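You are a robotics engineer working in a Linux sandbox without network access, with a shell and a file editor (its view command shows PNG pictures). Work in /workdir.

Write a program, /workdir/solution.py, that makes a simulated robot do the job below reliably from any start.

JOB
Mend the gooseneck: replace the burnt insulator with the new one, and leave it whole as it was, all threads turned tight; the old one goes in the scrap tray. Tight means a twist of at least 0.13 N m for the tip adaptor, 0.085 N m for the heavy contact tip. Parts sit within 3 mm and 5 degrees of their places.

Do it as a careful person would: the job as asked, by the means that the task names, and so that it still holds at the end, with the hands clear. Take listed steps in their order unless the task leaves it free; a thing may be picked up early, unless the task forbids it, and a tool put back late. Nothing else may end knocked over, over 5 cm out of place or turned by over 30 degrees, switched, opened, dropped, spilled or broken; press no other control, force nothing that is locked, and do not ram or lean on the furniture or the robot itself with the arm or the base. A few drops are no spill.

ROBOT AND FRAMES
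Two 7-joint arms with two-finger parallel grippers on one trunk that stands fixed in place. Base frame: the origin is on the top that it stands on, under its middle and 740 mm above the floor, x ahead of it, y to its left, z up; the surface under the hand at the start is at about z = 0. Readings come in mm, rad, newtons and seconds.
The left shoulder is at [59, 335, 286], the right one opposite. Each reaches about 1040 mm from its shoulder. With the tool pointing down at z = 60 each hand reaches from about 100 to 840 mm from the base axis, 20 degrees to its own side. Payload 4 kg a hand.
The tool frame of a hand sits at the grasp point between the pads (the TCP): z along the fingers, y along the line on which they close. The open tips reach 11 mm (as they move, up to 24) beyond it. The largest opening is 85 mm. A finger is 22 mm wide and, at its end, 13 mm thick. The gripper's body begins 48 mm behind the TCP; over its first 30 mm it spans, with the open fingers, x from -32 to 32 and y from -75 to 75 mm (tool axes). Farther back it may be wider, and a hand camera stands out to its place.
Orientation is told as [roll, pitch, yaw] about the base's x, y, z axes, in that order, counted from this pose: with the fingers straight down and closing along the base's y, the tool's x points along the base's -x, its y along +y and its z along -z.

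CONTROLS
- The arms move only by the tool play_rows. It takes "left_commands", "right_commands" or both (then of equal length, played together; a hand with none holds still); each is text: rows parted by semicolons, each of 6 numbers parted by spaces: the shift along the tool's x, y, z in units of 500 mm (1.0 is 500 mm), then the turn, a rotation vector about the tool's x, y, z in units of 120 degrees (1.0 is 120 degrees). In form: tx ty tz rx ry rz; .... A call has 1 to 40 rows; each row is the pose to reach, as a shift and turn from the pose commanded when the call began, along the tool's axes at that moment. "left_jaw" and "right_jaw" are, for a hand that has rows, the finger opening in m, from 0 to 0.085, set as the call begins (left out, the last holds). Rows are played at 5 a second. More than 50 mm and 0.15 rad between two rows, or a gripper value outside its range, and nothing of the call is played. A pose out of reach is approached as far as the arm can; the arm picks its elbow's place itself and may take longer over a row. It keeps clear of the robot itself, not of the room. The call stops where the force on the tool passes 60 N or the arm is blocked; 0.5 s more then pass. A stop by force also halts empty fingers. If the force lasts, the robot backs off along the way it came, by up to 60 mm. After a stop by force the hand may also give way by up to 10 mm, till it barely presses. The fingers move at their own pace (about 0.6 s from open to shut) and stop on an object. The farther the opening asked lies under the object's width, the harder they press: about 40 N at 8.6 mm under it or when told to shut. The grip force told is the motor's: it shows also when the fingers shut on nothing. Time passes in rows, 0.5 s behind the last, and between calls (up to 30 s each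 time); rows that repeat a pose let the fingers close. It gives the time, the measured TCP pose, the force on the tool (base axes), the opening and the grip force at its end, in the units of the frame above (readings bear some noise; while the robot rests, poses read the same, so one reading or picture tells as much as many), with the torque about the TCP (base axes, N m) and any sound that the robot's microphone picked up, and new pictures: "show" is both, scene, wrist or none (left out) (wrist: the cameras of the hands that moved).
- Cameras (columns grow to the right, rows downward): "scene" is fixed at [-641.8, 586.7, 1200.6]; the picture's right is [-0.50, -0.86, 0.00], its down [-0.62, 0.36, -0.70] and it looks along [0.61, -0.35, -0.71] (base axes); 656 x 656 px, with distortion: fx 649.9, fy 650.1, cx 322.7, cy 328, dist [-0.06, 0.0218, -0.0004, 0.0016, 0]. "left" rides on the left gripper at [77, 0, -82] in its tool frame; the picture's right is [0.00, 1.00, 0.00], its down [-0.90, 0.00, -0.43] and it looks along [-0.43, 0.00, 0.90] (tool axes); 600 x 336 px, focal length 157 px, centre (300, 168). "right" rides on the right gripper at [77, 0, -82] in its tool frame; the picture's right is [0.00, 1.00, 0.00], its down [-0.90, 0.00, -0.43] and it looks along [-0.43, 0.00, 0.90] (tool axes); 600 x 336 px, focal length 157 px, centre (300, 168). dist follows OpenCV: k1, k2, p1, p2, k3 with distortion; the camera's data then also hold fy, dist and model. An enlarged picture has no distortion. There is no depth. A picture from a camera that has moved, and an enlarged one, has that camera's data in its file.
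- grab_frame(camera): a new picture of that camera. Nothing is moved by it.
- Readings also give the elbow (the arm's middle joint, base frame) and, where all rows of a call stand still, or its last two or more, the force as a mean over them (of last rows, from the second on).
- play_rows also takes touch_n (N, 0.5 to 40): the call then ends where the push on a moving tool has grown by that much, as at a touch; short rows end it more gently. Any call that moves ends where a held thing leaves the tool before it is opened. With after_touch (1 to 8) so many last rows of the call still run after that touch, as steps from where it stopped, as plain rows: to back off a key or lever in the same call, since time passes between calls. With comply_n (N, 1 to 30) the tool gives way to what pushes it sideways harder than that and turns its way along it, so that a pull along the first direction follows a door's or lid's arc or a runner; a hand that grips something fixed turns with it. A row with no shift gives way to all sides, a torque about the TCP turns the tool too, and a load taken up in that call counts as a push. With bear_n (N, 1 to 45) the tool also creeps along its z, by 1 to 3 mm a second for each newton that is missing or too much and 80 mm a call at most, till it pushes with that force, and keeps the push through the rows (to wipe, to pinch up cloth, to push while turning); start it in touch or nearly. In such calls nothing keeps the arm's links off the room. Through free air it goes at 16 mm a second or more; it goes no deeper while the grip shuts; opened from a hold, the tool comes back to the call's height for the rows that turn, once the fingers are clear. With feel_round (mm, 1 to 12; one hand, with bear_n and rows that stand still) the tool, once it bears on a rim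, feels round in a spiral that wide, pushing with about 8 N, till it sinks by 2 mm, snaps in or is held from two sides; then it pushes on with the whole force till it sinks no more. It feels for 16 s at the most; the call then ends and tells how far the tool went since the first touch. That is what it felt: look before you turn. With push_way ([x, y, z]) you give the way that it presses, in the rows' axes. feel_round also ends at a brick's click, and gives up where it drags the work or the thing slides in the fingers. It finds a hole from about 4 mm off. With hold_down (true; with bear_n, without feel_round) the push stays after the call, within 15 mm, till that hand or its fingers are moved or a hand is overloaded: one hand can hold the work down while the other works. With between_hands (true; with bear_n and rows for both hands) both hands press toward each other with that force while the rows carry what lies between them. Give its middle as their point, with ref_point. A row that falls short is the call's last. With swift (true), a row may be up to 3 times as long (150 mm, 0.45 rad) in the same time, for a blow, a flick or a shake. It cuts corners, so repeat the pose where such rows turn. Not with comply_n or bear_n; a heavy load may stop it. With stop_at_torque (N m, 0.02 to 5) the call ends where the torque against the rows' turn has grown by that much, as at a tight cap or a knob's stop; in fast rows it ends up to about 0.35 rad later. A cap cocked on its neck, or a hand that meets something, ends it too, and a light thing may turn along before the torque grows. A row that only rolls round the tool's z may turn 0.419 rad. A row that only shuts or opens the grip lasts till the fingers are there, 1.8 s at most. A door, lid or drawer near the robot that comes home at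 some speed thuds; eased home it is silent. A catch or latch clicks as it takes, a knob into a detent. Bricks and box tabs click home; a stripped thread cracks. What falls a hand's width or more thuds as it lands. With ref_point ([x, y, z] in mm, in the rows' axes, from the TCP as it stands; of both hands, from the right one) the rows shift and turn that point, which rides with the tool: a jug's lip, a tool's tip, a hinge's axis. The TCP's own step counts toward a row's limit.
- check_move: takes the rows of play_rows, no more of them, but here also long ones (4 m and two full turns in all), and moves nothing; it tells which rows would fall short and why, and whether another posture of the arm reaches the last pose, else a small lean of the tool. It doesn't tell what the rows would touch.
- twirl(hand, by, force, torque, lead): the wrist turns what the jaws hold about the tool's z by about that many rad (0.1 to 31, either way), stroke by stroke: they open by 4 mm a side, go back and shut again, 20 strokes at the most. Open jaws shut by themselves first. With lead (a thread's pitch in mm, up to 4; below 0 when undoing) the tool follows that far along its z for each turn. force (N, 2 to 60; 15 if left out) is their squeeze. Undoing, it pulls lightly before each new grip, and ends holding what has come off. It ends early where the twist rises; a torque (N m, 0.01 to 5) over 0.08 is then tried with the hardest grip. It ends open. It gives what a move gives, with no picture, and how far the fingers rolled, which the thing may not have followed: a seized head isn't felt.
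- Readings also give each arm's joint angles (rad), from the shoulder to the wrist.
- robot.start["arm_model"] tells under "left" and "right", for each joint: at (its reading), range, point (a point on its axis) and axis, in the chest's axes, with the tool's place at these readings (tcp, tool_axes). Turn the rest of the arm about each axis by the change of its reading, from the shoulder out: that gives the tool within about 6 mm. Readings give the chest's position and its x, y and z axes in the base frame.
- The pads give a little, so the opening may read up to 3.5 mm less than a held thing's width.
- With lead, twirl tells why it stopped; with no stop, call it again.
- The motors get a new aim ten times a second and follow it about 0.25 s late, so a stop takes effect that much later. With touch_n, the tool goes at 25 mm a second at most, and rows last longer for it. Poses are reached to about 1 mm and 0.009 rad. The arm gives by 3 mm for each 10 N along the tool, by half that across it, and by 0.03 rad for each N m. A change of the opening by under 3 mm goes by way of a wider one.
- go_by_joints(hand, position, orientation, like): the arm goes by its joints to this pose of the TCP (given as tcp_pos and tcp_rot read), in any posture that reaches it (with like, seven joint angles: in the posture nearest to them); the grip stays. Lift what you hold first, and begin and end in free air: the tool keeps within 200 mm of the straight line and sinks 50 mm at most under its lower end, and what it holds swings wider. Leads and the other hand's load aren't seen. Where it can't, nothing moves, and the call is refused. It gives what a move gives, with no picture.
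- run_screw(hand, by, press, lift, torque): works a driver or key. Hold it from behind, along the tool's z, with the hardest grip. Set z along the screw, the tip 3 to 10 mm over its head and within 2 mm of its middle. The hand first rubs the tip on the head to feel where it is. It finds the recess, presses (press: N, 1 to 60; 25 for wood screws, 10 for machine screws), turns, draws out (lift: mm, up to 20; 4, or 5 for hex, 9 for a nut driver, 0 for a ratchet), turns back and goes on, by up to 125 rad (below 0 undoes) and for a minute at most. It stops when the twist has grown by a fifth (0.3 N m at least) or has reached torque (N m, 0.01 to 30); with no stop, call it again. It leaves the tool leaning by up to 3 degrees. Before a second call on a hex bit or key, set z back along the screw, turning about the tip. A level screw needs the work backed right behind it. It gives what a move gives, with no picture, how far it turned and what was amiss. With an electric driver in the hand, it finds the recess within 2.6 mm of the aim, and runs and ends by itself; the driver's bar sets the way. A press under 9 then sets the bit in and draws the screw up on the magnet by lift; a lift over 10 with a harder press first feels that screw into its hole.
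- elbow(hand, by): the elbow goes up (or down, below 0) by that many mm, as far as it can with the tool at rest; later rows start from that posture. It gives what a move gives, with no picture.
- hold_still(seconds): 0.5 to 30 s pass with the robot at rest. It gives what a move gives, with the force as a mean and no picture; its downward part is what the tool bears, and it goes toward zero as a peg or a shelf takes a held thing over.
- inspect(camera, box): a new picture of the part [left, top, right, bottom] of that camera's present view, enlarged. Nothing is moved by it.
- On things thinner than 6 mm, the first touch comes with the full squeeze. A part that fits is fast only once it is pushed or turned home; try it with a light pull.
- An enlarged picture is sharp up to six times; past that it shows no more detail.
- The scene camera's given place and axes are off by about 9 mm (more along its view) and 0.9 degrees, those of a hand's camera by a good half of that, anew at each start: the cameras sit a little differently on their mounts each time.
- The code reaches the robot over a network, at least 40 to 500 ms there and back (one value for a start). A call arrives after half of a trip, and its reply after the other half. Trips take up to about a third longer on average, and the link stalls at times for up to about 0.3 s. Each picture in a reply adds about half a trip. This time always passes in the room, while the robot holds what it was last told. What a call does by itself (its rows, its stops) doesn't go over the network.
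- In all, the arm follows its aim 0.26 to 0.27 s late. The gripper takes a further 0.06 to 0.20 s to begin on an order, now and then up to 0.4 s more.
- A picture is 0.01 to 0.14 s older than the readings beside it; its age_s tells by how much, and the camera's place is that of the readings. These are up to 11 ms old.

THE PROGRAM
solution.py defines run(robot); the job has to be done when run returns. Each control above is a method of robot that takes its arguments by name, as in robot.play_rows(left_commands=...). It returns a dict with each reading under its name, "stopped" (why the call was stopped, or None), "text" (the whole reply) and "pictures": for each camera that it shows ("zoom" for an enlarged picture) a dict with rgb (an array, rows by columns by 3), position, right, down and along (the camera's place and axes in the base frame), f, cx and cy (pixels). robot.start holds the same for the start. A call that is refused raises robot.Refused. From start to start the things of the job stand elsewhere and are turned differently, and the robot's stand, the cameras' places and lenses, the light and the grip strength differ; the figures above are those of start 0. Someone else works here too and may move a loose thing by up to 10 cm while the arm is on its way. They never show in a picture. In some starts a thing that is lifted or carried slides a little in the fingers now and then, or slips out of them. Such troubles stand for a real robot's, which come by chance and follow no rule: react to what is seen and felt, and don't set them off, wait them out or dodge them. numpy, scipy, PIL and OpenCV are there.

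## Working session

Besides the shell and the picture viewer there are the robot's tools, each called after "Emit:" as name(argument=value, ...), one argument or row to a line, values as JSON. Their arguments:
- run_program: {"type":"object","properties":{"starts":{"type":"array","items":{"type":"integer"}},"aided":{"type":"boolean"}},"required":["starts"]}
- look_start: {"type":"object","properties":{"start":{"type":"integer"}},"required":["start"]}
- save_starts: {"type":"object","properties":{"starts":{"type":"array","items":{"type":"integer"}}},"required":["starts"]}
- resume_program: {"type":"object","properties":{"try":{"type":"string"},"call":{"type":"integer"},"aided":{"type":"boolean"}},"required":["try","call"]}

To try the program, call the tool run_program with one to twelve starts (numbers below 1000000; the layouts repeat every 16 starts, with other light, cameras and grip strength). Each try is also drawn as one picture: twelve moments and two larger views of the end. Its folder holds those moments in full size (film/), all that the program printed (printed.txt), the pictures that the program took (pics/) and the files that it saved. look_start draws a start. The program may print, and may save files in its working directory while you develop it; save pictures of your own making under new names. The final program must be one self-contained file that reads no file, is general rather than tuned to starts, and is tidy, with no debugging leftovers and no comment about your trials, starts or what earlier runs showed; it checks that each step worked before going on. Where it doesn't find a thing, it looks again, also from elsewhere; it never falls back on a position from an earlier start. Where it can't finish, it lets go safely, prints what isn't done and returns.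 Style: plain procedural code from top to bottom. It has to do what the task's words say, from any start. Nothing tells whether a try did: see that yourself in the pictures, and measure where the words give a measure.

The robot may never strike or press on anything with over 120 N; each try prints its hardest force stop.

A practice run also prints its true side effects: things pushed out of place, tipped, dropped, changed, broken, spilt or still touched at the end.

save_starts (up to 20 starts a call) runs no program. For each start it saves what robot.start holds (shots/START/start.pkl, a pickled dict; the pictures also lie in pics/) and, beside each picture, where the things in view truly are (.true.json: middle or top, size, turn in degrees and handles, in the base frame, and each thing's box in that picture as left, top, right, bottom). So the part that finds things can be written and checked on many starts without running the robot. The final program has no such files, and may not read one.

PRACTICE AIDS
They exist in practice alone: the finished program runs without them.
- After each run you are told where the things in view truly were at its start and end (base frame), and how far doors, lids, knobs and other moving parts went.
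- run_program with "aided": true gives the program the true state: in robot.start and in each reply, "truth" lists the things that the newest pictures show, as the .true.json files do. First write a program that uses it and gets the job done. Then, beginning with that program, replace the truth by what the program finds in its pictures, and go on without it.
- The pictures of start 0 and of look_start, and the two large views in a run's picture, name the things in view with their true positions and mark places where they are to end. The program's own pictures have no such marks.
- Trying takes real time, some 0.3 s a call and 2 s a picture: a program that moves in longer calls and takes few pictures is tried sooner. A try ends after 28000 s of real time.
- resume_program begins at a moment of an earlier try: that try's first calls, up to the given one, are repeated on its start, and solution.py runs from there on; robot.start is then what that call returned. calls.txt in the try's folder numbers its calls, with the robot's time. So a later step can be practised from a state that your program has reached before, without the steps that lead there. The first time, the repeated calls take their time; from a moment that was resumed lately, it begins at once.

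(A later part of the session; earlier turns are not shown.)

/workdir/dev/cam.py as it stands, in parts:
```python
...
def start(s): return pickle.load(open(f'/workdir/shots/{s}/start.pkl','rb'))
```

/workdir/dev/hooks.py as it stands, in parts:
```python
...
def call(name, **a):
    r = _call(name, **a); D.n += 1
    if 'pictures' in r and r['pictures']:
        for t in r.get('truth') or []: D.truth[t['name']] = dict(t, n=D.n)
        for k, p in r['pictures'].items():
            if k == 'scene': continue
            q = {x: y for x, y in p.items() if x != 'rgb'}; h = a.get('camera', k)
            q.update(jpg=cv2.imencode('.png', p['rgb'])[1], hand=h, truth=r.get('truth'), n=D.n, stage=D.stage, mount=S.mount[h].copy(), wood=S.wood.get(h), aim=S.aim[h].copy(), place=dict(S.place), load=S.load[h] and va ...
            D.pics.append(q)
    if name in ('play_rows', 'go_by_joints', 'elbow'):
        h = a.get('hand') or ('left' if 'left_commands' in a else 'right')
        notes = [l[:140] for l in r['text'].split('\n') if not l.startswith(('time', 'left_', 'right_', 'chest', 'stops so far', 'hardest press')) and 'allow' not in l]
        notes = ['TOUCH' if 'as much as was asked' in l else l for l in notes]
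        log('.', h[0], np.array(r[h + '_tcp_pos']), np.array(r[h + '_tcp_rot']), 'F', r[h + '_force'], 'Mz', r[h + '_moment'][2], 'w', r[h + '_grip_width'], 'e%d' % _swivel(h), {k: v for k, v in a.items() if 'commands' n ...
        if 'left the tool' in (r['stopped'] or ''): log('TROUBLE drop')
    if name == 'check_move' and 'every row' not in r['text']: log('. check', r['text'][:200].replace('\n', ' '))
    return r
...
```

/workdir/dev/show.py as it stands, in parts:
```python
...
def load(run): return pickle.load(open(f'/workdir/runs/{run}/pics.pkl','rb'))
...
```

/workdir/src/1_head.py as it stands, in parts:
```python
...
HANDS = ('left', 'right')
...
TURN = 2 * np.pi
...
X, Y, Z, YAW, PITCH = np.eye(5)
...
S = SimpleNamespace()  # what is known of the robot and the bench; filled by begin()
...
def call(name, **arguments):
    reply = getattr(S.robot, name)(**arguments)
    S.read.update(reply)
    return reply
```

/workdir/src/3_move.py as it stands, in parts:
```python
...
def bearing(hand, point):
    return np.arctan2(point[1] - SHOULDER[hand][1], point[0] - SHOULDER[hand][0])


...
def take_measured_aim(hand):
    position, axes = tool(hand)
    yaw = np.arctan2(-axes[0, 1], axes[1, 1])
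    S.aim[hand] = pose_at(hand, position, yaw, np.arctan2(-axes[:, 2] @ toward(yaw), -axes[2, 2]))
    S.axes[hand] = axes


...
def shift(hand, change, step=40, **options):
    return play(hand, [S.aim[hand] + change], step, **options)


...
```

```bash
cd /workdir && grep -E "^ *[0-9.]+ #[0-9]+ +(\. r|>|SETB)" runs/032_start3/log.txt | sed -E 's/ +/ /g; s/F \[[^]]*\] Mz [-0-9.]+ //' | awk '{n=substr($2,2)+0; if (n>=140 && n<=335) print}' | cut -c1-150 | head -150
```

```text
 286.7 #140 . r [106.7 128.3 122.2] [-0.01 0. -0.61] w 33.5 e44 {'hand': 'right', 'by': 12.300025185837683} 
 290.7 #142 . r [208.6 291.1 205. ] [-0.01 0. -1.09] w 35.8 e22 {'right_jaw': 0.036} 
 292.8 #145 . r [208.3 291.1 205. ] [-0.01 0. -1.09] w 35.8 e23 
 294.1 #146 . r [210. 291.8 204.5] [-0.01 0. -1.09] w 35.8 e20 
 297.8 #147 . r [211.9 291.6 150.7] [-0.01 0. -1.09] w 35.8 e25 {'touch_n': 3} 
 299.3 #148 . r [211.2 291.4 151.1] [-0.01 0. -1.09] w 20.4 e25 {'right_jaw': 0.0} 
 301.2 #149 . r [213.3 292.4 186.2] [-0.01 0. -1.09] w 20.4 e26 
 304.6 #151 . r [178.4 69.4 122.7] [-0.01 0. -1.13] w 20.4 e26 
 306.5 #153 . r [174.3 70.9 121.8] [-0.01 0. -1.13] w 20.4 e28 
 313.9 #154 . r [173. 70.3 30.2] [-0.01 0. -1.13] w 20.4 e26 {'touch_n': 3} ['TOUCH']
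 313.9 #154 > release right [171.35 71.14 4. 0. 0. ]
 315.2 #155 . r [173.1 70.4 30.1] [-0.01 0. -1.13] w 36.5 e26 {'right_jaw': 0.036} 
 317.1 #156 . r [172.9 70.3 85.1] [-0.01 0. -1.13] w 36.5 e28 
 317.1 #157 > put_on new insulator
 317.1 #157 > grab new insulator right
 321.7 #159 . r [279.7 199.8 83.7] [-0.01 0. -0.38] w 36.5 e62 {'right_jaw': 0.036} 
 323.9 #162 . r [279.6 199.5 82.6] [-0.01 0. -0.38] w 36.5 e60 
 325.3 #163 . r [280.6 199.1 81.6] [-0.01 0. -0.38] w 36.5 e62 
 329.0 #164 . r [280.9 199.1 26.6] [-0.01 0. -0.38] w 36.5 e58 {'touch_n': 3} 
 330.4 #165 . r [280.9 199. 26.5] [-0.01 0. -0.38] w 20.7 e58 {'right_jaw': 0.0} 
 332.4 #166 . r [280.7 199.1 61.5] [-0. 0. -0.38] w 20.7 e62 
 348.1 #181 . r [449.8 -23.5 51.8] [-0.01 1.14 -2.81] w 20.7 e-182 
 349.6 #182 . r [449.7 -23.4 52.1] [-0. 1.14 -2.81] w 44.4 e-182 {'right_jaw': 0.045} 
 350.9 #183 . r [450.8 -23.9 111.1] [-0. 1.14 -2.81] w 44.7 e-175 
 352.4 #184 . r [451.1 -23.7 110.6] [-0. 1.14 -2.81] w 0.1 e-177 {'right_jaw': 0.0} 
 352.4 #184 SETBACK the new insulator slipped out of the fingers
 352.4 #184 > back_off
 353.9 #185 . r [451.2 -23.7 110.6] [-0. 1.14 -2.81] w 46.4 e-177 {'right_jaw': np.float64(0.046)} 
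 355.8 #186 . r [450.7 -20.8 180.6] [-0.01 1.14 -2.81] w 46.4 e-166 
 355.8 #186 > put_on new insulator
 355.8 #186 > grab new insulator right
 355.8 #186 > search new insulator
 358.1 #187 . r [450.8 -21.2 180.2] [-0. 1.15 -2.81] w 46.4 e-37 {'hand': 'right', 'by': 48.067045246921225} 
 363.1 #189 . r [454.8 -19.9 290.2] [-0. -0. -2.46] w 85.4 e-112 {'right_jaw': 0.085} 
 369.0 #193 . r [454.9 -20.1 290.2] [-0. -0.01 -2.46] w 85.4 e-47 {'hand': 'right', 'by': 26.897204929317837} 
 375.4 #195 . r [447.2 -40.4 82.4] [-0. 0.01 0.07] w 36.3 e-73 {'right_jaw': 0.036} 
 377.6 #198 . r [447.2 -40.4 82.7] [-0. 0.01 0.07] w 36.3 e-73 
 378.9 #199 . r [444.6 -43.9 82.1] [-0. 0.01 0.07] w 36.3 e-71 
 382.6 #200 . r [443. -44.7 25. ] [-0. 0.01 0.07] w 36.3 e-67 {'touch_n': 3} 
 384.1 #201 . r [443.3 -44.9 24.8] [-0. 0.01 0.07] w 20.4 e-67 {'right_jaw': 0.0} 
 386.0 #202 . r [442.8 -44.9 61.6] [-0. 0.01 0.07] w 20.4 e-70 
 386.0 #202 > set_down right right
 387.8 #203 . r [442.5 -45.4 61.1] [-0. 0.01 0.07] w 20.4 e-40 {'hand': 'right', 'by': 9.196728858222599} 
 395.8 #205 . r [250.6 184.7 69.4] [-0. -0. -2.26] w 20.4 e-138 
 397.1 #206 . r [248.9 183.7 69.9] [-0. -0. -2.26] w 20.4 e-141 
 402.0 #207 . r [246.9 184.4 24.2] [-0. -0. -2.26] w 20.4 e-143 {'touch_n': 3} ['TOUCH']
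 402.0 #207 > release right [255.12 191.14 10.5 -2.27 1.57]
 403.3 #208 . r [246.9 184.4 24.2] [-0. -0. -2.26] w 35.9 e-143 {'right_jaw': 0.036} 
 405.2 #209 . r [246.7 183.1 80. ] [-0. -0. -2.26] w 35.9 e-145 
 405.2 #210 > grab new insulator right
 408.2 #211 . r [246.6 183.2 79.9] [-0. -0. -2.26] w 35.9 e-41 {'hand': 'right', 'by': 49.11126590022582} 
 410.2 #213 . r [248.2 188.7 82.3] [-0. -0. -2.24] w 35.9 e-42 {'right_jaw': 0.036} 
 412.5 #216 . r [248.6 188.3 82.3] [-0. -0. -2.27] w 35.9 e-49 
 413.8 #217 . r [249.2 187.8 81.5] [-0. -0. -2.27] w 35.9 e-55 
 417.6 #218 . r [249.6 188. 26.9] [-0. -0. -2.27] w 35.9 e-87 {'touch_n': 3} 
 419.1 #219 . r [249.6 187.9 26.9] [-0. -0. -2.27] w 20.3 e-87 {'right_jaw': 0.0} 
 421.0 #220 . r [249.8 187.9 62.9] [-0. -0. -2.27] w 20.3 e-90 
 421.0 #220 > set_down right right
 423.1 #221 . r [249.9 187.6 62.5] [-0. -0. -2.27] w 20.3 e-41 {'hand': 'right', 'by': 18.096277316308658} 
 426.8 #223 . r [220.2 -58.8 75.6] [ 0. -0. -2.42] w 20.3 e-79 
 428.1 #224 . r [216.8 -58.1 75.4] [ 0. -0. -2.42] w 20.3 e-73 
 433.1 #225 . r [215.9 -58.5 25.8] [ 0. -0.01 -2.42] w 20.3 e-60 {'touch_n': 3} ['TOUCH']
 433.1 #225 > release right [208.92 -65.2 10.5 0.71 1.57]
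 434.4 #226 . r [216.6 -57.2 25.7] [ 0. -0.01 -2.42] w 35.8 e-64 {'right_jaw': 0.036} 
 436.4 #227 . r [217. -56.5 82.6] [ 0. -0. -2.42] w 35.8 e-82 
 436.4 #228 > grab new insulator right
 438.6 #229 . r [216.6 -56.6 81.9] [ 0. -0.01 -2.42] w 35.8 e-48 {'hand': 'right', 'by': 10.629085033438969} 
 441.3 #231 . r [224.2 -49.6 84.6] [-0. -0.55 -2.42] w 35.8 e-77 {'right_jaw': 0.036} 
 443.4 #234 . r [223.9 -48.3 83.1] [-0. -0.55 -2.34] w 35.8 e-88 
 444.7 #235 . r [220.5 -47.8 83.1] [-0. -0.55 -2.34] w 35.8 e-90 
 448.4 #236 . r [220.4 -48.3 28.4] [-0. -0.55 -2.35] w 35.8 e-112 {'touch_n': 3} 
 449.9 #237 . r [220.8 -48.2 29.5] [-0. -0.55 -2.34] w 21.4 e-111 {'right_jaw': 0.0} 
 451.9 #238 . r [222.7 -48.1 65. ] [-0. -0.56 -2.34] w 21.4 e-112 
 451.9 #238 > set_down right right
 454.6 #239 . r [222.9 -47.8 65. ] [-0. -0.56 -2.35] w 21.4 e-39 {'hand': 'right', 'by': 24.29873913245015} 
 457.2 #244 . r [225.2 -48. 65. ] [-0. -0.56 -2.35] w 21.4 e-44 
 461.1 #246 . r [370.4 -41.9 359.9] [ 0. -0. -2.38] w 21.4 e-67 
 470.6 #259 . r [444.1 -21.8 66.8] [ 0. 1.02 -2.81] w 21.4 e-97 
 471.9 #260 . r [442. -26.7 66.5] [ 0. 1.02 -2.81] w 21.4 e-99 
 476.9 #261 . r [442.2 -28.4 22. ] [ 0. 1.02 -2.81] w 21.4 e-124 {'touch_n': 3} ['TOUCH']
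 476.9 #261 > release right [460. -20. 0. -3.06 0. ]
 478.2 #262 . r [442.2 -28.5 21.9] [ 0. 1.02 -2.81] w 35.8 e-125 {'right_jaw': 0.036} 
 480.1 #263 . r [441.2 -28. 76. ] [ 0. 1.02 -2.81] w 35.8 e-124 
 480.1 #264 > grab new insulator right
 482.6 #265 . r [441.3 -27.9 76.4] [ 0. 1.02 -2.81] w 35.8 e-38 {'hand': 'right', 'by': 25.393493502258593} 
 489.8 #267 . r [463.5 -19. 81.7] [ 0. -0. -2.12] w 35.8 e-154 {'right_jaw': 0.036} 
 492.0 #270 . r [463.4 -18.9 81.7] [ 0. -0. -2.12] w 35.8 e-154 
 493.3 #271 . r [460.5 -23.4 81.4] [ 0. -0. -2.12] w 35.8 e-155 
 497.0 #272 . r [460.6 -24.2 25.6] [ 0. -0. -2.12] w 35.8 e-155 {'touch_n': 3} 
 498.3 #273 . r [460.4 -23.7 25.8] [ 0. -0. -2.12] w 20.5 e-155 {'right_jaw': 0.0} 
 500.2 #274 . r [461. -22.6 61.5] [ 0. -0. -2.12] w 20.5 e-151 
 502.4 #275 . r [460.9 -22.4 61.4] [ 0. -0. -2.12] w 20.5 e-56 {'hand': 'right', 'by': 48.71218752762792} 
 511.2 #294 . r [463.8 -20.2 61.9] [ 0. -0.01 -2.12] w 20.5 e-61 
 515.2 #296 . r [395.5 -72.8 358.9] [ 0. -0.01 -2.48] w 20.5 e-158 
 518.0 #297 . r [395.6 -72.9 358.7] [ 0. -0.01 -2.48] w 20.5 e-56 {'hand': 'right', 'by': 48.06196208568312} 
 524.7 #301 . r [207.7 291.5 185.7] [-0. -0. -2.14] w 20.5 e-129 
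 526.0 #302 . r [210.2 291.5 185.3] [-0. -0. -2.14] w 20.5 e-133 
 529.1 #303 . r [210.2 291.4 164.7] [-0. -0. -2.14] w 20.5 e-137 {'touch_n': 3} ['TOUCH']
 537.6 #304 . r [210. 291. 150.6] [-0.01 0.01 -2.14] w 20.5 e-150 {'feel_round': 4, 'bear_n': 10} ['the right tool went since the first touch: [-0.3, 
 537.6 #304 > release right [210.32 291.67 125. 0. 0. ]
 539.2 #305 . r [209.8 290.9 150.5] [ 0. 0.01 -2.14] w 36.4 e-152 {'right_jaw': 0.036} 
 541.1 #306 . r [209.4 290.3 205.5] [ 0. 0.01 -2.14] w 36.4 e-136 
 541.1 #307 > put_on head
 541.1 #307 > grab head right
 543.2 #308 . r [209.3 290.4 205.5] [ 0. 0.01 -2.14] w 36.4 e-125 {'hand': 'right', 'by': 87.13141148361117} ['right hand out of reach, approached as 
 550.0 #313 . r [107.4 131.8 124.6] [ 0. 0. -1.67] w 33.8 e-146 {'right_jaw': 0.0334} 
 552.2 #316 . r [107.4 131.8 124.5] [ 0. 0. -1.67] w 33.8 e-145 
 553.5 #317 . r [108.2 128.1 124.4] [ 0. 0. -1.67] w 33.8 e-145 
 557.2 #318 . r [108.4 125.9 69.5] [ 0. -0. -1.67] w 33.8 e-129 {'touch_n': 3} 
 558.7 #319 . r [108.4 126.5 70.3] [ 0. 0. -1.67] w 11.8 e-133 {'right_jaw': 0.0} 
 560.6 #320 . r [108.5 126.7 103.9] [ 0. 0. -1.67] w 11.8 e-132 
 562.8 #321 . r [108.3 126.2 103.8] [ 0. -0. -1.67] w 11.8 e-48 {'hand': 'right', 'by': 33.57529319001367} 
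 566.5 #323 . r [210. 288.3 242.4] [ 0. -0. -1.8] w 11.8 e-102 
 567.8 #324 . r [210.3 290.3 241.5] [ 0. -0. -1.8] w 11.8 e-93 
 572.0 #325 . r [209.3 289.2 203.9] [ 0. -0. -1.8] w 11.8 e-109 {'touch_n': 3} ['TOUCH']
 572.0 #325 > release right [210.32 291.67 134.5 0. 0. ]
 573.5 #326 . r [208.5 289.9 203.9] [ 0. -0. -1.8] w 33.7 e-107 {'right_jaw': 0.0334} 
 575.4 #327 . r [208. 289.3 259.2] [ 0. -0. -1.8] w 33.7 e-90 
 575.4 #328 > screw_in_head
 578.6 #329 . r [208.2 289.3 259.1] [ 0. -0. -1.8] w 33.7 e-29 {'hand': 'right', 'by': 40.480433194594866} 
 580.7 #331 . r [208.1 291.6 257.8] [ 0. -0. -1.8] w 33.7 e-33 {'right_jaw': 0.0334} 
 583.1 #334 . r [210.9 291.5 257.5] [ 0. -0. -1.8] w 33.7 e-30 
 586.9 #335 . r [211.4 291.7 204. ] [ 0. -0. -1.8] w 33.7 e-93 {'touch_n': 3} 
```

```bash
cd /workdir && ls shots | head -30 | tr '\n' ' '; python3 -c "
import pickle,numpy as np
s=pickle.load(open('shots/3/start.pkl','rb'))
print([k for k in s])
m=s['arm_model']['right']
print(m if not isinstance(m,dict) else '')
for k,v in m.items(): print(k,v)
"; head -5 runs/032_start3/calls.txt | cut -c1-300; sed -n '330,345p' runs/032_start3/calls.txt | cut -c1-200
```

```text
0 1 10 11 12 13 14 15 2 3 4 5 6 7 8 9 ['stopped', 'text', 'time_s', 'left_tcp_pos', 'left_tcp_rot', 'left_force', 'left_moment', 'left_grip_width', 'left_grasp_force', 'left_joint angles', 'left_elbow', 'right_tcp_pos', 'right_tcp_rot', 'right_force', 'right_moment', 'right_grip_width', 'right_grasp_force', 'right_joint angles', 'right_elbow', 'chest position', 'chest axes', 'pictures', 'arm_model']

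at [0.86795, 0.44907, -0.01885, 0.93742, 0.00838, 1.75493, 2.25811]
range [[-3.05433, 3.05433], [-2.19911, 2.19911], [-3.05433, 3.05433], [0.03491, 2.53073], [-3.05433, 3.05433], [-2.04204, 2.04204], [-3.05433, 3.05433]]
point [[60.0, -330.0, -128.3], [64.1, -333.5, 0.0], [128.0, -267.9, 189.6], [182.1, -194.2, 379.1], [307.2, -31.8, 417.4], [373.1, 48.8, 436.8], [373.0, 49.0, 269.3]]
axis [[0.0, 0.0, 1.0], [-0.763, 0.6464, 0.0], [-0.2806, -0.3312, -0.9008], [-0.7739, 0.6333, 0.0082], [-0.6238, -0.7598, -0.1833], [-0.7729, 0.6345, 0.0], [-0.0001, -0.0001, 1.0]]
slides [False, False, False, False, False, False, False]
tcp [373.0, 49.0, 127.3]
tool_axes [[-1.0, 0.0, -0.0001], [0.0, 1.0, 0.0001], [0.0001, 0.0001, -1.0]]
1 0.2 s check_move
2 2.9 s play_rows
3 3.3 s grab_frame
4 3.9 s check_move
5 8.0 s play_rows
330 579.0 s check_move
331 580.7 s play_rows
332 581.1 s inspect
333 581.8 s check_move
334 583.1 s play_rows
335 586.9 s play_rows
336 589.8 s play_rows
337 591.3 s play_rows
338 595.6 s play_rows
339 596.6 s play_rows
340 597.8 s play_rows
341 598.8 s play_rows
342 600.0 s play_rows
343 601.0 s play_rows
344 602.1 s play_rows
345 603.2 s play_rows
```

```bash
cd /workdir && grep -E "^ *[0-9.]+ #[0-9]+ +(\. r|>|SETB|\. check)" runs/032_start3/log.txt | sed -E 's/ +/ /g' | awk '{n=substr($2,2)+0; if (n>=335 && n<=345 || n>=166 && n<=181|| n>=275 && n<=300) print}' | cut -c1-260 | head -70
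```

```text
 332.4 #166 . r [280.7 199.1 61.5] [-0. 0. -0.38] F [0.2, -0.2, 0.5] Mz 0.0 w 20.7 e62 
 332.4 #167 . check right hand would fall short: row 20, 21, 22, 23, 24, 25, 26, 27, 28, 29, 30, 31, 32, 33 (row 20: the arm would meet the robot's body; short by 21.0 mm and 0.105 rad; another posture of the arm reaches
 332.4 #168 . check right hand would fall short: row 13, 14, 15, 16, 17, 18, 19, 20, 21, 22 (row 13: the arm would meet the robot's body; short by 19.0 mm and 0.105 rad; another posture of the arm reaches the last pose)
 332.4 #169 . check right hand would fall short: row 20, 21, 22, 23, 24, 25, 26, 27, 28, 29, 30, 31, 32, 33, 34, 35 (row 20: the arm would meet the robot's body; short by 11.0 mm and 0.052 rad; another posture of the arm
 332.4 #170 . check right hand would fall short: row 11, 12, 13, 14, 15, 16, 17, 18, 19, 20, 21, 22 (row 11: the arm would meet the robot's body; short by 4.0 mm and 0.017 rad; another posture of the arm reaches the last
 332.4 #171 . check right hand would fall short: row 14, 15, 16, 17, 18, 19, 20, 21, 22 (row 14: the arm would meet the robot's body; short by 58.0 mm and 0.157 rad; another posture of the arm reaches the last pose)
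 332.4 #172 . check right hand would fall short: row 19, 20, 21, 22, 23, 24, 25, 26, 27, 28, 29, 30, 31, 32, 33, 34, 35 (row 19: the arm would meet the robot's body; short by 9.0 mm and 0.052 rad; another posture of the 
 332.4 #173 . check right hand would fall short: row 20, 21, 22, 23, 24, 25, 26, 27, 28, 29, 30, 31, 32, 33, 34, 35, 36, 37 (row 20: the arm would meet the robot's body; short by 4.0 mm and 0.017 rad; another posture of 
 332.4 #174 . check right hand would fall short: row 10, 11, 12, 13, 14, 15, 16, 17, 18, 19, 20, 21 (row 10: the arm would meet the robot's body; short by 22.0 mm and 0.105 rad; another posture of the arm reaches the las
 332.4 #175 . check right hand would fall short: row 11, 12, 13, 14, 15, 16, 17, 18, 19, 20, 21, 22 (row 11: the arm would meet the robot's body; short by 34.0 mm and 0.192 rad; another posture of the arm reaches the las
 332.4 #176 . check right hand would fall short: row 19, 20, 21, 22, 23, 24, 25, 26, 27, 28, 29, 30, 31, 32, 33, 34, 35, 36 (row 19: the arm would meet the robot's body; short by 24.0 mm and 0.157 rad; another posture of
 332.4 #177 . check right hand would fall short: row 20, 21, 22, 23, 24, 25, 26, 27, 28, 29, 30, 31, 32, 33, 34, 35, 36, 37 (row 20: the arm would meet the robot's body; short by 21.0 mm and 0.14 rad; another posture of 
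 332.4 #178 . check right hand would fall short: row 6, 7, 8, 9, 10, 11, 12, 13, 14, 15, 16, 17, 18, 19, 20, 21, 22, 23 (row 6: the arm would meet the other arm; short by 17.0 mm and 0.035 rad; another posture of the arm
 332.4 #179 . check right hand would fall short: row 10, 11, 12, 13, 14, 15, 16, 17, 18, 19, 20, 21, 22, 23, 24 (row 10: the arm would meet the robot's body; short by 17.0 mm and 0.087 rad; another posture of the arm rea
 348.1 #181 . r [449.8 -23.5 51.8] [-0.01 1.14 -2.81] F [-0.5, -0.1, 0.5] Mz -0.01 w 20.7 e-182 
 502.4 #275 . r [460.9 -22.4 61.4] [ 0. -0. -2.12] F [0.0, -0.1, 0.4] Mz 0.03 w 20.5 e-56 {'hand': 'right', 'by': 48.71218752762792} 
 502.4 #276 . check right hand would fall short: row 18, 19, 20, 21, 22, 23, 24 (row 18: joint 6, 7 at its end (1 is at the shoulder); short by 13.0 mm and 0.0 rad; another posture of the arm reaches the last pose)
 502.4 #277 . check right hand would fall short: row 27, 28, 29, 30, 31, 32, 33, 34 (row 27: joint 6, 7 at its end (1 is at the shoulder); short by 7.0 mm and 0.035 rad; another posture of the arm reaches the last pose)
 502.4 #278 . check right hand would fall short: row 19, 20, 21 (row 19: joint 3, 5, 6 at its end (1 is at the shoulder); short by 5.0 mm and 0.0 rad; another posture of the arm reaches the last pose)
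 502.4 #279 . check right hand would fall short: row 29, 30, 31 (row 29: joint 3, 5, 6, 7 at its end (1 is at the shoulder); short by 8.0 mm and 0.017 rad; another posture of the arm reaches the last pose)
 502.4 #280 . check right hand would fall short: row 17, 18, 19, 20, 21, 22, 23, 24, 25, 26, 27 (row 17: joint 6, 7 at its end (1 is at the shoulder); short by 32.0 mm and 0.035 rad; another posture of the arm reaches th
 502.4 #281 . check right hand would fall short: row 24, 25, 26, 27, 28, 29, 30, 31, 32, 33, 34, 35, 36, 37 (row 24: joint 6, 7 at its end (1 is at the shoulder); short by 5.0 mm and 0.017 rad; another posture of the arm
 502.4 #282 . check right hand would fall short: row 19, 20, 21 (row 19: joint 3, 5, 6 at its end (1 is at the shoulder); short by 5.0 mm and 0.017 rad; another posture of the arm reaches the last pose)
 502.4 #283 . check right hand would fall short: row 29, 30, 31 (row 29: joint 3, 5, 6 at its end (1 is at the shoulder); short by 8.0 mm and 0.017 rad; another posture of the arm reaches the last pose)
 502.4 #284 . check right hand would fall short: row 15, 16, 17, 18, 19, 20, 21, 22, 23, 24, 25, 26, 27 (row 15: joint 6, 7 at its end (1 is at the shoulder); short by 11.0 mm and 0.017 rad; another posture of the arm re
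 502.4 #285 . check right hand would fall short: row 22, 23, 24, 25, 26, 27, 28, 29, 30, 31, 32, 33, 34, 35, 36, 37 (row 22: joint 6, 7 at its end (1 is at the shoulder); short by 5.0 mm and 0.017 rad; another posture of
 502.4 #286 . check right hand would fall short: row 19, 20, 21 (row 19: joint 3, 5, 6 at its end (1 is at the shoulder); short by 5.0 mm and 0.017 rad; another posture of the arm reaches the last pose)
 502.4 #287 . check right hand would fall short: row 29, 30, 31 (row 29: joint 3, 5, 6 at its end (1 is at the shoulder); short by 8.0 mm and 0.0 rad; another posture of the arm reaches the last pose)
 502.4 #288 . check right hand would fall short: row 14, 15, 16, 17, 18, 19, 20, 21, 22, 23, 24, 25, 26, 27 (row 14: joint 6, 7 at its end (1 is at the shoulder); short by 9.0 mm and 0.035 rad; another posture of the arm
 502.4 #289 . check right hand would fall short: row 21, 22, 23, 24, 25, 26, 27, 28, 29, 30, 31, 32, 33, 34, 35, 36, 37 (row 21: joint 6, 7 at its end (1 is at the shoulder); short by 17.0 mm and 0.035 rad; another postu
 502.4 #290 . check right hand would fall short: row 14, 15, 16, 17, 18, 19, 20, 21, 22, 23, 24, 25, 26, 27 (row 14: joint 6, 7 at its end (1 is at the shoulder); short by 31.0 mm and 0.122 rad; another posture of the ar
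 502.4 #291 . check right hand would fall short: row 20, 21, 22, 23, 24, 25, 26, 27, 28, 29, 30, 31, 32, 33, 34, 35, 36, 37 (row 20: joint 6, 7 at its end (1 is at the shoulder); short by 24.0 mm and 0.052 rad; another p
 502.4 #292 . check right hand would fall short: row 13, 14, 15, 16, 17, 18, 19, 20, 21, 22, 23, 24, 25, 26, 27 (row 13: joint 6, 7 at its end (1 is at the shoulder); short by 20.0 mm and 0.087 rad; another posture of th
 502.4 #293 . check right hand would fall short: row 10, 11, 12, 13, 14, 15, 16, 17, 18, 19, 20, 21 (row 10: joint 6, 7 at its end (1 is at the shoulder); short by 19.0 mm and 0.035 rad; another posture of the arm reache
 511.2 #294 . r [463.8 -20.2 61.9] [ 0. -0.01 -2.12] F [0.5, -0.4, -0.4] Mz -0.02 w 20.5 e-61 
 515.2 #296 . r [395.5 -72.8 358.9] [ 0. -0.01 -2.48] F [-0.5, 0.4, 0.2] Mz -0.03 w 20.5 e-158 
 518.0 #297 . r [395.6 -72.9 358.7] [ 0. -0.01 -2.48] F [-0.1, -0.1, -0.2] Mz -0.01 w 20.5 e-56 {'hand': 'right', 'by': 48.06196208568312} 
 518.0 #298 . check right hand would fall short: row 14 (row 14: joint 6, 7 at its end (1 is at the shoulder); short by 30.0 mm and 0.017 rad; another posture of the arm reaches the last pose)
 518.0 #299 . check right hand would fall short: row 13, 14, 15 (row 13: joint 6, 7 at its end (1 is at the shoulder); short by 26.0 mm and 0.017 rad; another posture of the arm reaches the last pose)
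 586.9 #335 . r [211.4 291.7 204. ] [ 0. -0. -1.8] F [0.1, 0.1, 0.5] Mz -0.03 w 33.7 e-93 {'touch_n': 3} 
 589.8 #336 . r [212.2 291.7 203.8] [ 0. 0. -0.75] F [0.1, 1.2, -0.2] Mz -0.01 w 25.4 e-89 {'right_jaw': 0.026} 
 591.3 #337 . r [211.2 290.9 203.5] [-0. 0. -0.75] F [-1.6, -1.3, 0.3] Mz -0.02 w 11.8 e-89 {'right_jaw': 0.0} 
 595.6 #338 . r [209.1 290.9 203.2] [ 0. -0. -2.22] F [-1.8, -2.0, 1.1] Mz 0.0 w 11.8 e-137 {'stop_at_torque': 0.1} ['right hand out of reach, approached as far as the arm can: row 12 (row 12: joint 7 at its end (1 is at the shoulder); short by 2.0 mm and 0.']
 596.6 #339 . r [209.1 290.8 203.2] [ 0. 0. -2.22] F [-0.7, 0.0, -0.5] Mz 0.01 w 11.8 e-138 ['right hand out of reach, approached as far as the arm can: row 1 (row 1: joint 7 at its end (1 is at the shoulder); short by 1.0 mm and 0.07']
 597.8 #340 . r [209. 290.7 203.2] [ 0. 0. -2.22] F [1.4, 1.8, 1.1] Mz -0.01 w 11.8 e-137 ['right hand out of reach, approached as far as the arm can: row 1 (row 1: joint 7 at its end (1 is at the shoulder); short by 2.0 mm and 0.07']
 598.8 #341 . r [209. 290.7 203.1] [ 0. 0. -2.22] F [1.6, 1.6, 2.2] Mz 0.02 w 11.8 e-140 ['right hand out of reach, approached as far as the arm can: row 1 (row 1: joint 7 at its end (1 is at the shoulder); short by 1.0 mm and 0.07']
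 600.0 #342 . r [208.8 290.7 203.1] [ 0.01 0.01 -2.22] F [4.8, 3.2, 0.7] Mz 0.03 w 11.8 e-141 ['right hand out of reach, approached as far as the arm can: row 1 (row 1: joint 7 at its end (1 is at the shoulder); short by 2.0 mm and 0.07']
 601.0 #343 . r [208.8 290.6 203.1] [ 0.01 0.01 -2.22] F [6.0, 5.6, 0.6] Mz 0.04 w 11.8 e-141 ['right hand out of reach, approached as far as the arm can: row 1 (row 1: joint 7 at its end (1 is at the shoulder); short by 2.0 mm and 0.07']
 602.1 #344 . r [208.7 290.7 203.1] [ 0.01 0.01 -2.23] F [6.5, 3.5, -0.4] Mz 0.01 w 11.8 e-141 ['right hand out of reach, approached as far as the arm can: row 1 (row 1: joint 7 at its end (1 is at the shoulder); short by 1.0 mm and 0.07']
 603.2 #345 . r [208.7 290.6 203.1] [ 0.01 0.01 -2.23] F [8.6, 5.8, 1.6] Mz 0.03 w 11.8 e-140 ['right hand out of reach, approached as far as the arm can: row 1 (row 1: joint 7 at its end (1 is at the shoulder); short by 2.0 mm and 0.07']
```

```bash
cd /workdir && sed -i "s|'e%d' % _swivel(h), |'e%d' % _swivel(h), 'J' + ','.join('%.1f' % q for q in r[h + '_joint angles']), |" dev/hooks.py && cat src/1_head.py src/2_see.py src/3_move.py src/4_job.py > /tmp/all.py && cat /tmp/all.py > solution.py && cat >> solution.py <<'EOF'

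def run(robot):
    S.robot, S.read = robot, dict(robot.start)
    S.aim, S.axes, S.load = {}, {}, dict.fromkeys(HANDS)
    h='right'
    take_measured_aim(h)
    def show(t): print(t, S.read[h+'_tcp_pos'], S.read[h+'_tcp_rot'], S.read[h+'_joint angles'], S.read[h+'_elbow'])
    show('start')
    shift(h, 100*Z); show('up')
    pose=S.aim[h]
    b=bearing(h,pose)
    try:
        r=call('go_by_joints', hand=h, position=pose[:3].tolist(), orientation=[0,0,(pose[3]+np.pi)%TURN-np.pi], like=[b,0.7,0,0.7,0,1.7,-(pose[3]-b-np.pi)])
        print(r['text'][:300])
    except robot.Refused as e: print('refused',e)
    show('gbj')
    take_measured_aim(h)
    shift(h, -60*Z); show('down')
    for y in (1,1,-1,-1,-1,-1):
        shift(h, y*YAW); show('yaw')
EOF
```

```text
(no output)
```

Emit:
resume_program(
  try="032_start3",
  call=334,
)

```text
start 3: the program ran to its end; ended at 592 s after 9 calls; force stops 0; side effects: none; picture: runs/033_start3/film.png
truly, at the start (base frame, mm): insulator middle [286.0, 198.0, 8.0], turned 152.0 degrees; heavy contact tip middle [210.0, 292.0, 182.0], turned -135.0 degrees; push-on nozzle middle [210.0, 292.0, 165.0], turned -135.0 degrees; scrap top [173.0, 74.0, 4.0], turned -122.0 degrees; grooved drive roll middle [274.0, 2.0, 10.0], turned -141.0 degrees; leaflet middle [565.0, 223.0, 133.0], turned -150.0 degrees
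truly, at the end (base frame, mm): 
start [341.1, 221.4, 358.4] [0.009, -0.007, -2.138] [-1.96, -0.956, -2.04, 0.237, 2.178, -2.07, -3.075] [178.4, -4.2, 524.7]
up [340.5, 219.9, 362.7] [0.009, 0.004, -2.138] [-1.944, -0.942, -2.028, 0.271, 2.185, -2.058, -3.058] [174.9, -4.5, 529.6]
refused it found no way there; nothing moved
gbj [340.5, 219.9, 362.7] [0.009, 0.004, -2.138] [-1.944, -0.942, -2.028, 0.271, 2.185, -2.058, -3.058] [174.9, -4.5, 529.6]
down [338.0, 223.3, 301.5] [-0.002, 0.002, -2.138] [-1.801, -0.937, -2.046, 0.616, 2.3, -1.843, -2.915] [125.9, 9.8, 530.0]
yaw [340.8, 224.2, 301.9] [-0.006, 0.003, -1.133] [-1.838, -0.922, -2.164, 0.59, 2.384, -1.831, -1.941] [135.5, -0.1, 537.4]
yaw [341.6, 225.0, 302.3] [0.0, 0.009, -0.134] [-1.866, -0.908, -2.276, 0.578, 2.468, -1.815, -0.97] [139.7, -8.2, 541.0]
yaw [341.1, 225.6, 303.0] [-0.003, 0.009, -1.134] [-1.838, -0.929, -2.138, 0.581, 2.356, -1.84, -1.941] [135.7, 1.4, 533.3]
yaw [340.2, 224.7, 302.4] [-0.005, 0.002, -2.138] [-1.81, -0.949, -2.012, 0.593, 2.262, -1.862, -2.915] [129.5, 10.5, 525.2]
yaw [339.9, 224.5, 302.0] [-0.002, 0.004, -2.37] [-1.768, -1.101, -1.388, 0.602, 1.707, -2.051, -3.065] [125.3, 41.9, 471.2]
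yaw [339.9, 222.9, 301.0] [-0.005, 0.012, -2.379] [-1.752, -1.101, -1.381, 0.639, 1.714, -2.04, -3.051] [117.6, 45.3, 470.4]
```

```bash
cd /workdir && dev/lg 032_start5 200 | awk '/INJECT/{p=1} p' | head -70
```

```text
 256.5 #151   INJECT low burnt insulator
 277.4 #193   SETBACK the burnt insulator slipped out of the fingers
 277.4 #193  > back_off
 280.3 #195  > scrap_burnt_insulator
 280.3 #195   > search burnt insulator
 291.1 #248    = go left [17] -> None
 291.1 #248     > rest left
 302.3 #258    = go right [17] -> None
 302.3 #259    = go left [17] -> None
 302.3 #259    = go right [17] -> None
 302.3 #260    = go left [17] -> None
 302.3 #260    = go right [17] -> None
 311.2 #262    = go left [17] -> [ 15.   -61.9  290.     1.81   0.  ]
 311.2 #264    = refine _ burnt insulator _ [2] 2.5 -> 0.25 mid [ 51.25 -30.15   8.  ] [0. 0.] T([-174.0, -70.0, 8.0] tilt 180 yaw 34.0 @264)
 311.2 #264    = refine _ burnt insulator _ [3] 2.5 -> 0.32 mid [ 47.75 -28.4   10.5 ] [2.38 1.57] T([-174.0, -70.0, 8.0] tilt 180 yaw 34.0 @264)
 311.2 #264    = refine _ burnt insulator _ [1] 2.5 -> 0.00 mid [ 202.42 -284.71  124.5 ] [0. 0.] T([-174.0, -70.0, 8.0] tilt 180 yaw 34.0 @264)
 316.1 #267    = go left [17] -> None
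 316.1 #267     > rest left
 318.8 #307    = go right [17] -> None
 318.8 #322    = go left [17] -> None
 318.8 #346    = go right [17] -> None
 318.8 #364    = go left [17] -> None
 318.8 #396    = go right [17] -> None
 318.8 #430    = go left [17] -> None
 318.8 #430    = go right [17] -> None
 349.6 #452    = go left [17] -> [ -85.   -235.11  290.      3.08    0.  ]
 349.6 #454    = refine _ burnt insulator _ [2] 2.5 -> 0.15 mid [ -68.   -151.61    8.  ] [0. 0.] T([-174.0, -70.0, 8.0] tilt 180 yaw 34.0 @454)
 349.6 #454    = refine _ burnt insulator _ [3] 2.5 -> 0.17 mid [ -79.5  -148.86   10.5 ] [1.29 1.57] T([-174.0, -70.0, 8.0] tilt 180 yaw 34.0 @454)
 349.6 #454    = refine _ burnt insulator _ [1] 2.5 -> 0.00 mid [ 202.42 -284.71  124.5 ] [0. 0.] T([-174.0, -70.0, 8.0] tilt 180 yaw 34.0 @454)
 349.6 #454    SETBACK the burnt insulator is not to be seen
 349.6 #454  > back_off
 352.6 #456  > scrap_burnt_insulator
 352.6 #456   > search burnt insulator
 361.1 #474    = go left [17] -> [-185.    -61.9   290.      1.72    0.  ]
 361.1 #476    = refine _ burnt insulator _ [2] 2.5 -> 0.84 mid [-173.   -68.9    8. ] [0. 0.] T([-174.0, -70.0, 8.0] tilt 180 yaw 34.0 @476)
 361.1 #476    = refine _ burnt insulator _ [3] 2.5 -> 0.61 mid [-172.25  -69.4    10.5 ] [0.25 1.57] T([-174.0, -70.0, 8.0] tilt 180 yaw 34.0 @476)
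 361.1 #476    = refine _ burnt insulator _ [1] 2.5 -> 0.00 mid [ 202.42 -284.71  124.5 ] [0. 0.] T([-174.0, -70.0, 8.0] tilt 180 yaw 34.0 @476)
 361.1 #477    = refine _ burnt insulator _ [2] 1.0 -> 0.91 mid [-173.5  -68.9    8. ] [0. 0.] T([-174.0, -70.0, 8.0] tilt 180 yaw 34.0 @477)
 361.1 #477    = refine _ burnt insulator _ [3] 1.0 -> 0.52 mid [-172.75  -69.9    10.5 ] [0.07 1.57] T([-174.0, -70.0, 8.0] tilt 180 yaw 34.0 @477)
 361.1 #477   > grab burnt insulator left
 367.0 #480    = go left [17] 55 36.0 -> [-173.5   -68.9    26.5     1.75    0.  ]
 367.0 #481    = refine _ burnt insulator _ [2] 1.0 -> 0.94 mid [-173.75  -68.9     8.  ] [0. 0.] T([-174.0, -70.0, 8.0] tilt 180 yaw 34.0 @481)
 367.0 #481    = refine _ burnt insulator _ [3] 1.0 -> 0.64 mid [-173.75  -69.9    10.5 ] [0.22 1.57] T([-174.0, -70.0, 8.0] tilt 180 yaw 34.0 @481)
 372.8 #485    = lower left [-173.75  -68.9    26.5     1.75    0.  ] 0 4 -> 0.6
 390.4 #553   = go left [14] 90 -> None
 390.4 #553   > set_down left right
 399.9 #558    = go left [6] 45 -> [ 416.3  -228.8    26.9     0.74    0.  ]
 406.3 #560    = lower left [ 416.3  -228.8    26.9     0.74    0.  ] 16 2.5 -> 6.1
 406.3 #560    > release left [ 415. -230.    0.    0.    0.]
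 409.2 #563     = refine _ burnt insulator _ [2] 1.0 -> 0.95 mid [ 424.5 -238.5    8. ] [0. 0.] T([424.0, -239.0, 8.0] tilt 180 yaw -29.0 @563)
 409.2 #563     = refine _ burnt insulator _ [3] 1.0 -> 0.67 mid [ 423.  -239.    10.5] [0.53 1.57] T([424.0, -239.0, 8.0] tilt 180 yaw -29.0 @563)
 409.2 #563   SETBACK the left hand does not get to the tray
 409.2 #563  > back_off
 412.2 #565  > scrap_burnt_insulator
 412.2 #565   > grab burnt insulator right
 412.2 #565     > rest left
 435.2 #573    = go right [7] 55 36.0 -> [ 424.5 -238.5   26.5    0.6    0. ]
 435.2 #573    > align_camera right burnt insulator
 437.0 #575     = go right [2] -> [ 424.5 -238.5  126.5    0.6    0. ]
 437.0 #576     = refine _ burnt insulator _ [2] -> 0.93 mid [ 422.75 -238.5     8.  ] [0. 0.] T([424.0, -239.0, 8.0] tilt 180 yaw -29.0 @576)
 440.4 #579     = go right [2] -> [ 422.75 -238.5   126.5     1.6     0.  ]
 440.4 #580     = refine _ burnt insulator _ [2] -> 0.93 mid [ 423. -241.    8.] [0. 0.] T([424.0, -239.0, 8.0] tilt 180 yaw -29.0 @580)
 445.2 #583     = go right [2] -> [ 423.  -241.   101.5   -0.4    0. ]
 445.2 #584     = refine _ burnt insulator _ [2] -> 0.91 mid [ 424.75 -236.25    8.  ] [0. 0.] T([424.0, -239.0, 8.0] tilt 180 yaw -29.0 @584)
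 451.0 #588     = go right [2] -> [ 424.75 -236.25   81.5     1.6     0.  ]
 451.0 #589     = refine _ burnt insulator _ [2] -> 0.92 mid [ 422.5  -241.25    8.  ] [0. 0.] T([424.0, -239.0, 8.0] tilt 180 yaw -29.0 @589)
 454.2 #591     = go right [2] -> [ 422.5  -241.25   81.5     0.6     0.  ]
 454.2 #592     = refine _ burnt insulator _ [2] -> 0.90 mid [ 422.25 -238.5     8.  ] [0. 0.] T([424.0, -239.0, 8.0] tilt 180 yaw -29.0 @592)
 454.2 #592     = calibrate [5] burnt insulator [5] -> ((array([ 425.31, -239.45,    0.  ,    0.  ,    0.  ]), np.float64(0.21560654972686558)), array([-3.45,  1.76, -1.12,  1.01,  4.67,  3.07]))
 454.2 #592     = refine _ burnt insulator _ [2] -> 0.95 mid [ 425.56 -239.7     8.  ] [0. 0.] T([424.0, -239.0, 8.0] tilt 180 yaw -29.0 @592)
```

```bash
cd /workdir && dev/lg 032_start9 200 | grep -B14 -A12 "SETBACK the fingers met"
```

```text
 493.2 #279    = go left [17] 55 35.6 -> [259.75 -55.25  26.5    3.46   0.  ]
 493.2 #280    = refine _ guard _ [2] 1.0 -> 0.91 mid [260.   -55.25   7.  ] [0. 0.] T([259.0, -55.0, 7.0] tilt 0 yaw 85.0 @280)
 493.2 #280    = refine _ guard _ [3] 1.0 -> 0.57 mid [261.75 -55.25  10.3 ] [2.11 1.57] T([259.0, -55.0, 7.0] tilt 0 yaw 85.0 @280)
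 498.9 #284    = lower left [260.   -55.25  26.5    3.46   0.  ] 0 4 -> -0.2
 505.6 #288   = go left [13] 50 -> [ 161.7  -154.04  197.29    3.53    0.  ]
 509.7 #290   = lower left [ 161.7  -154.04  197.29    3.53    0.  ] 3 2.5 -> 25.8
 518.5 #294   = lower left [ 161.7  -154.04  197.29    3.53    0.  ] 3 2.5 -> -0.3
 518.5 #294   > release left [ 158.93 -155.17  171.      0.      0.  ]
 521.1 #297    = refine _ guard _ [1] 1.0 -> 0.72 mid [ 158.93 -155.17  176.75] [0. 0.] T([158.0, -155.0, 178.0] tilt 0 yaw 91.0 @297)
 521.1 #297  > put_on nozzle
 521.1 #297   > grab nozzle left
 524.2 #299    = go left [13] 72 43 -> [ 266.25 -184.75   48.      3.36    0.  ]
 524.2 #300    = refine _ nozzle _ [2] 1.0 -> 0.89 mid [ 266.25 -184.75   40.  ] [0. 0.] T([266.0, -185.0, 40.0] tilt 0 yaw 80.0 @300)
 530.7 #304    = lower left [ 266.25 -184.75   48.      3.36    0.  ] 0 4 -> 3.5
 530.7 #304    SETBACK the fingers met something beside the nozzle
 530.7 #304  > back_off
 533.6 #306  > put_on nozzle
 533.6 #306   > grab nozzle left
 535.6 #308    = go left [13] 72 43 -> [ 266.25 -184.75   48.      3.36    0.  ]
 535.6 #309    = refine _ nozzle _ [2] 1.0 -> 0.88 mid [ 266.75 -185.     40.  ] [0. 0.] T([266.0, -185.0, 40.0] tilt 0 yaw 80.0 @309)
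 542.3 #313    = lower left [ 266.75 -185.     48.      3.36    0.  ] 0 4 -> 0.5
 548.1 #317   = go left [13] 120 -> [ 159.86 -154.79  173.3     3.53    0.  ]
 557.9 #319   = lower left [ 159.86 -154.79  173.3     3.53    0.  ] 3 2.5 -> 26.2
 565.0 #321   > release left [ 158.93 -155.17  125.      0.      0.  ]
 568.7 #324    = refine _ nozzle _ [1] 1.0 -> 0.87 mid [ 158.93 -155.17  165.75] [0. 0.] T([158.0, -155.0, 165.0] tilt 0 yaw 91.0 @324)
 568.7 #324  > clear_hands
 568.7 #324   > rest left
```

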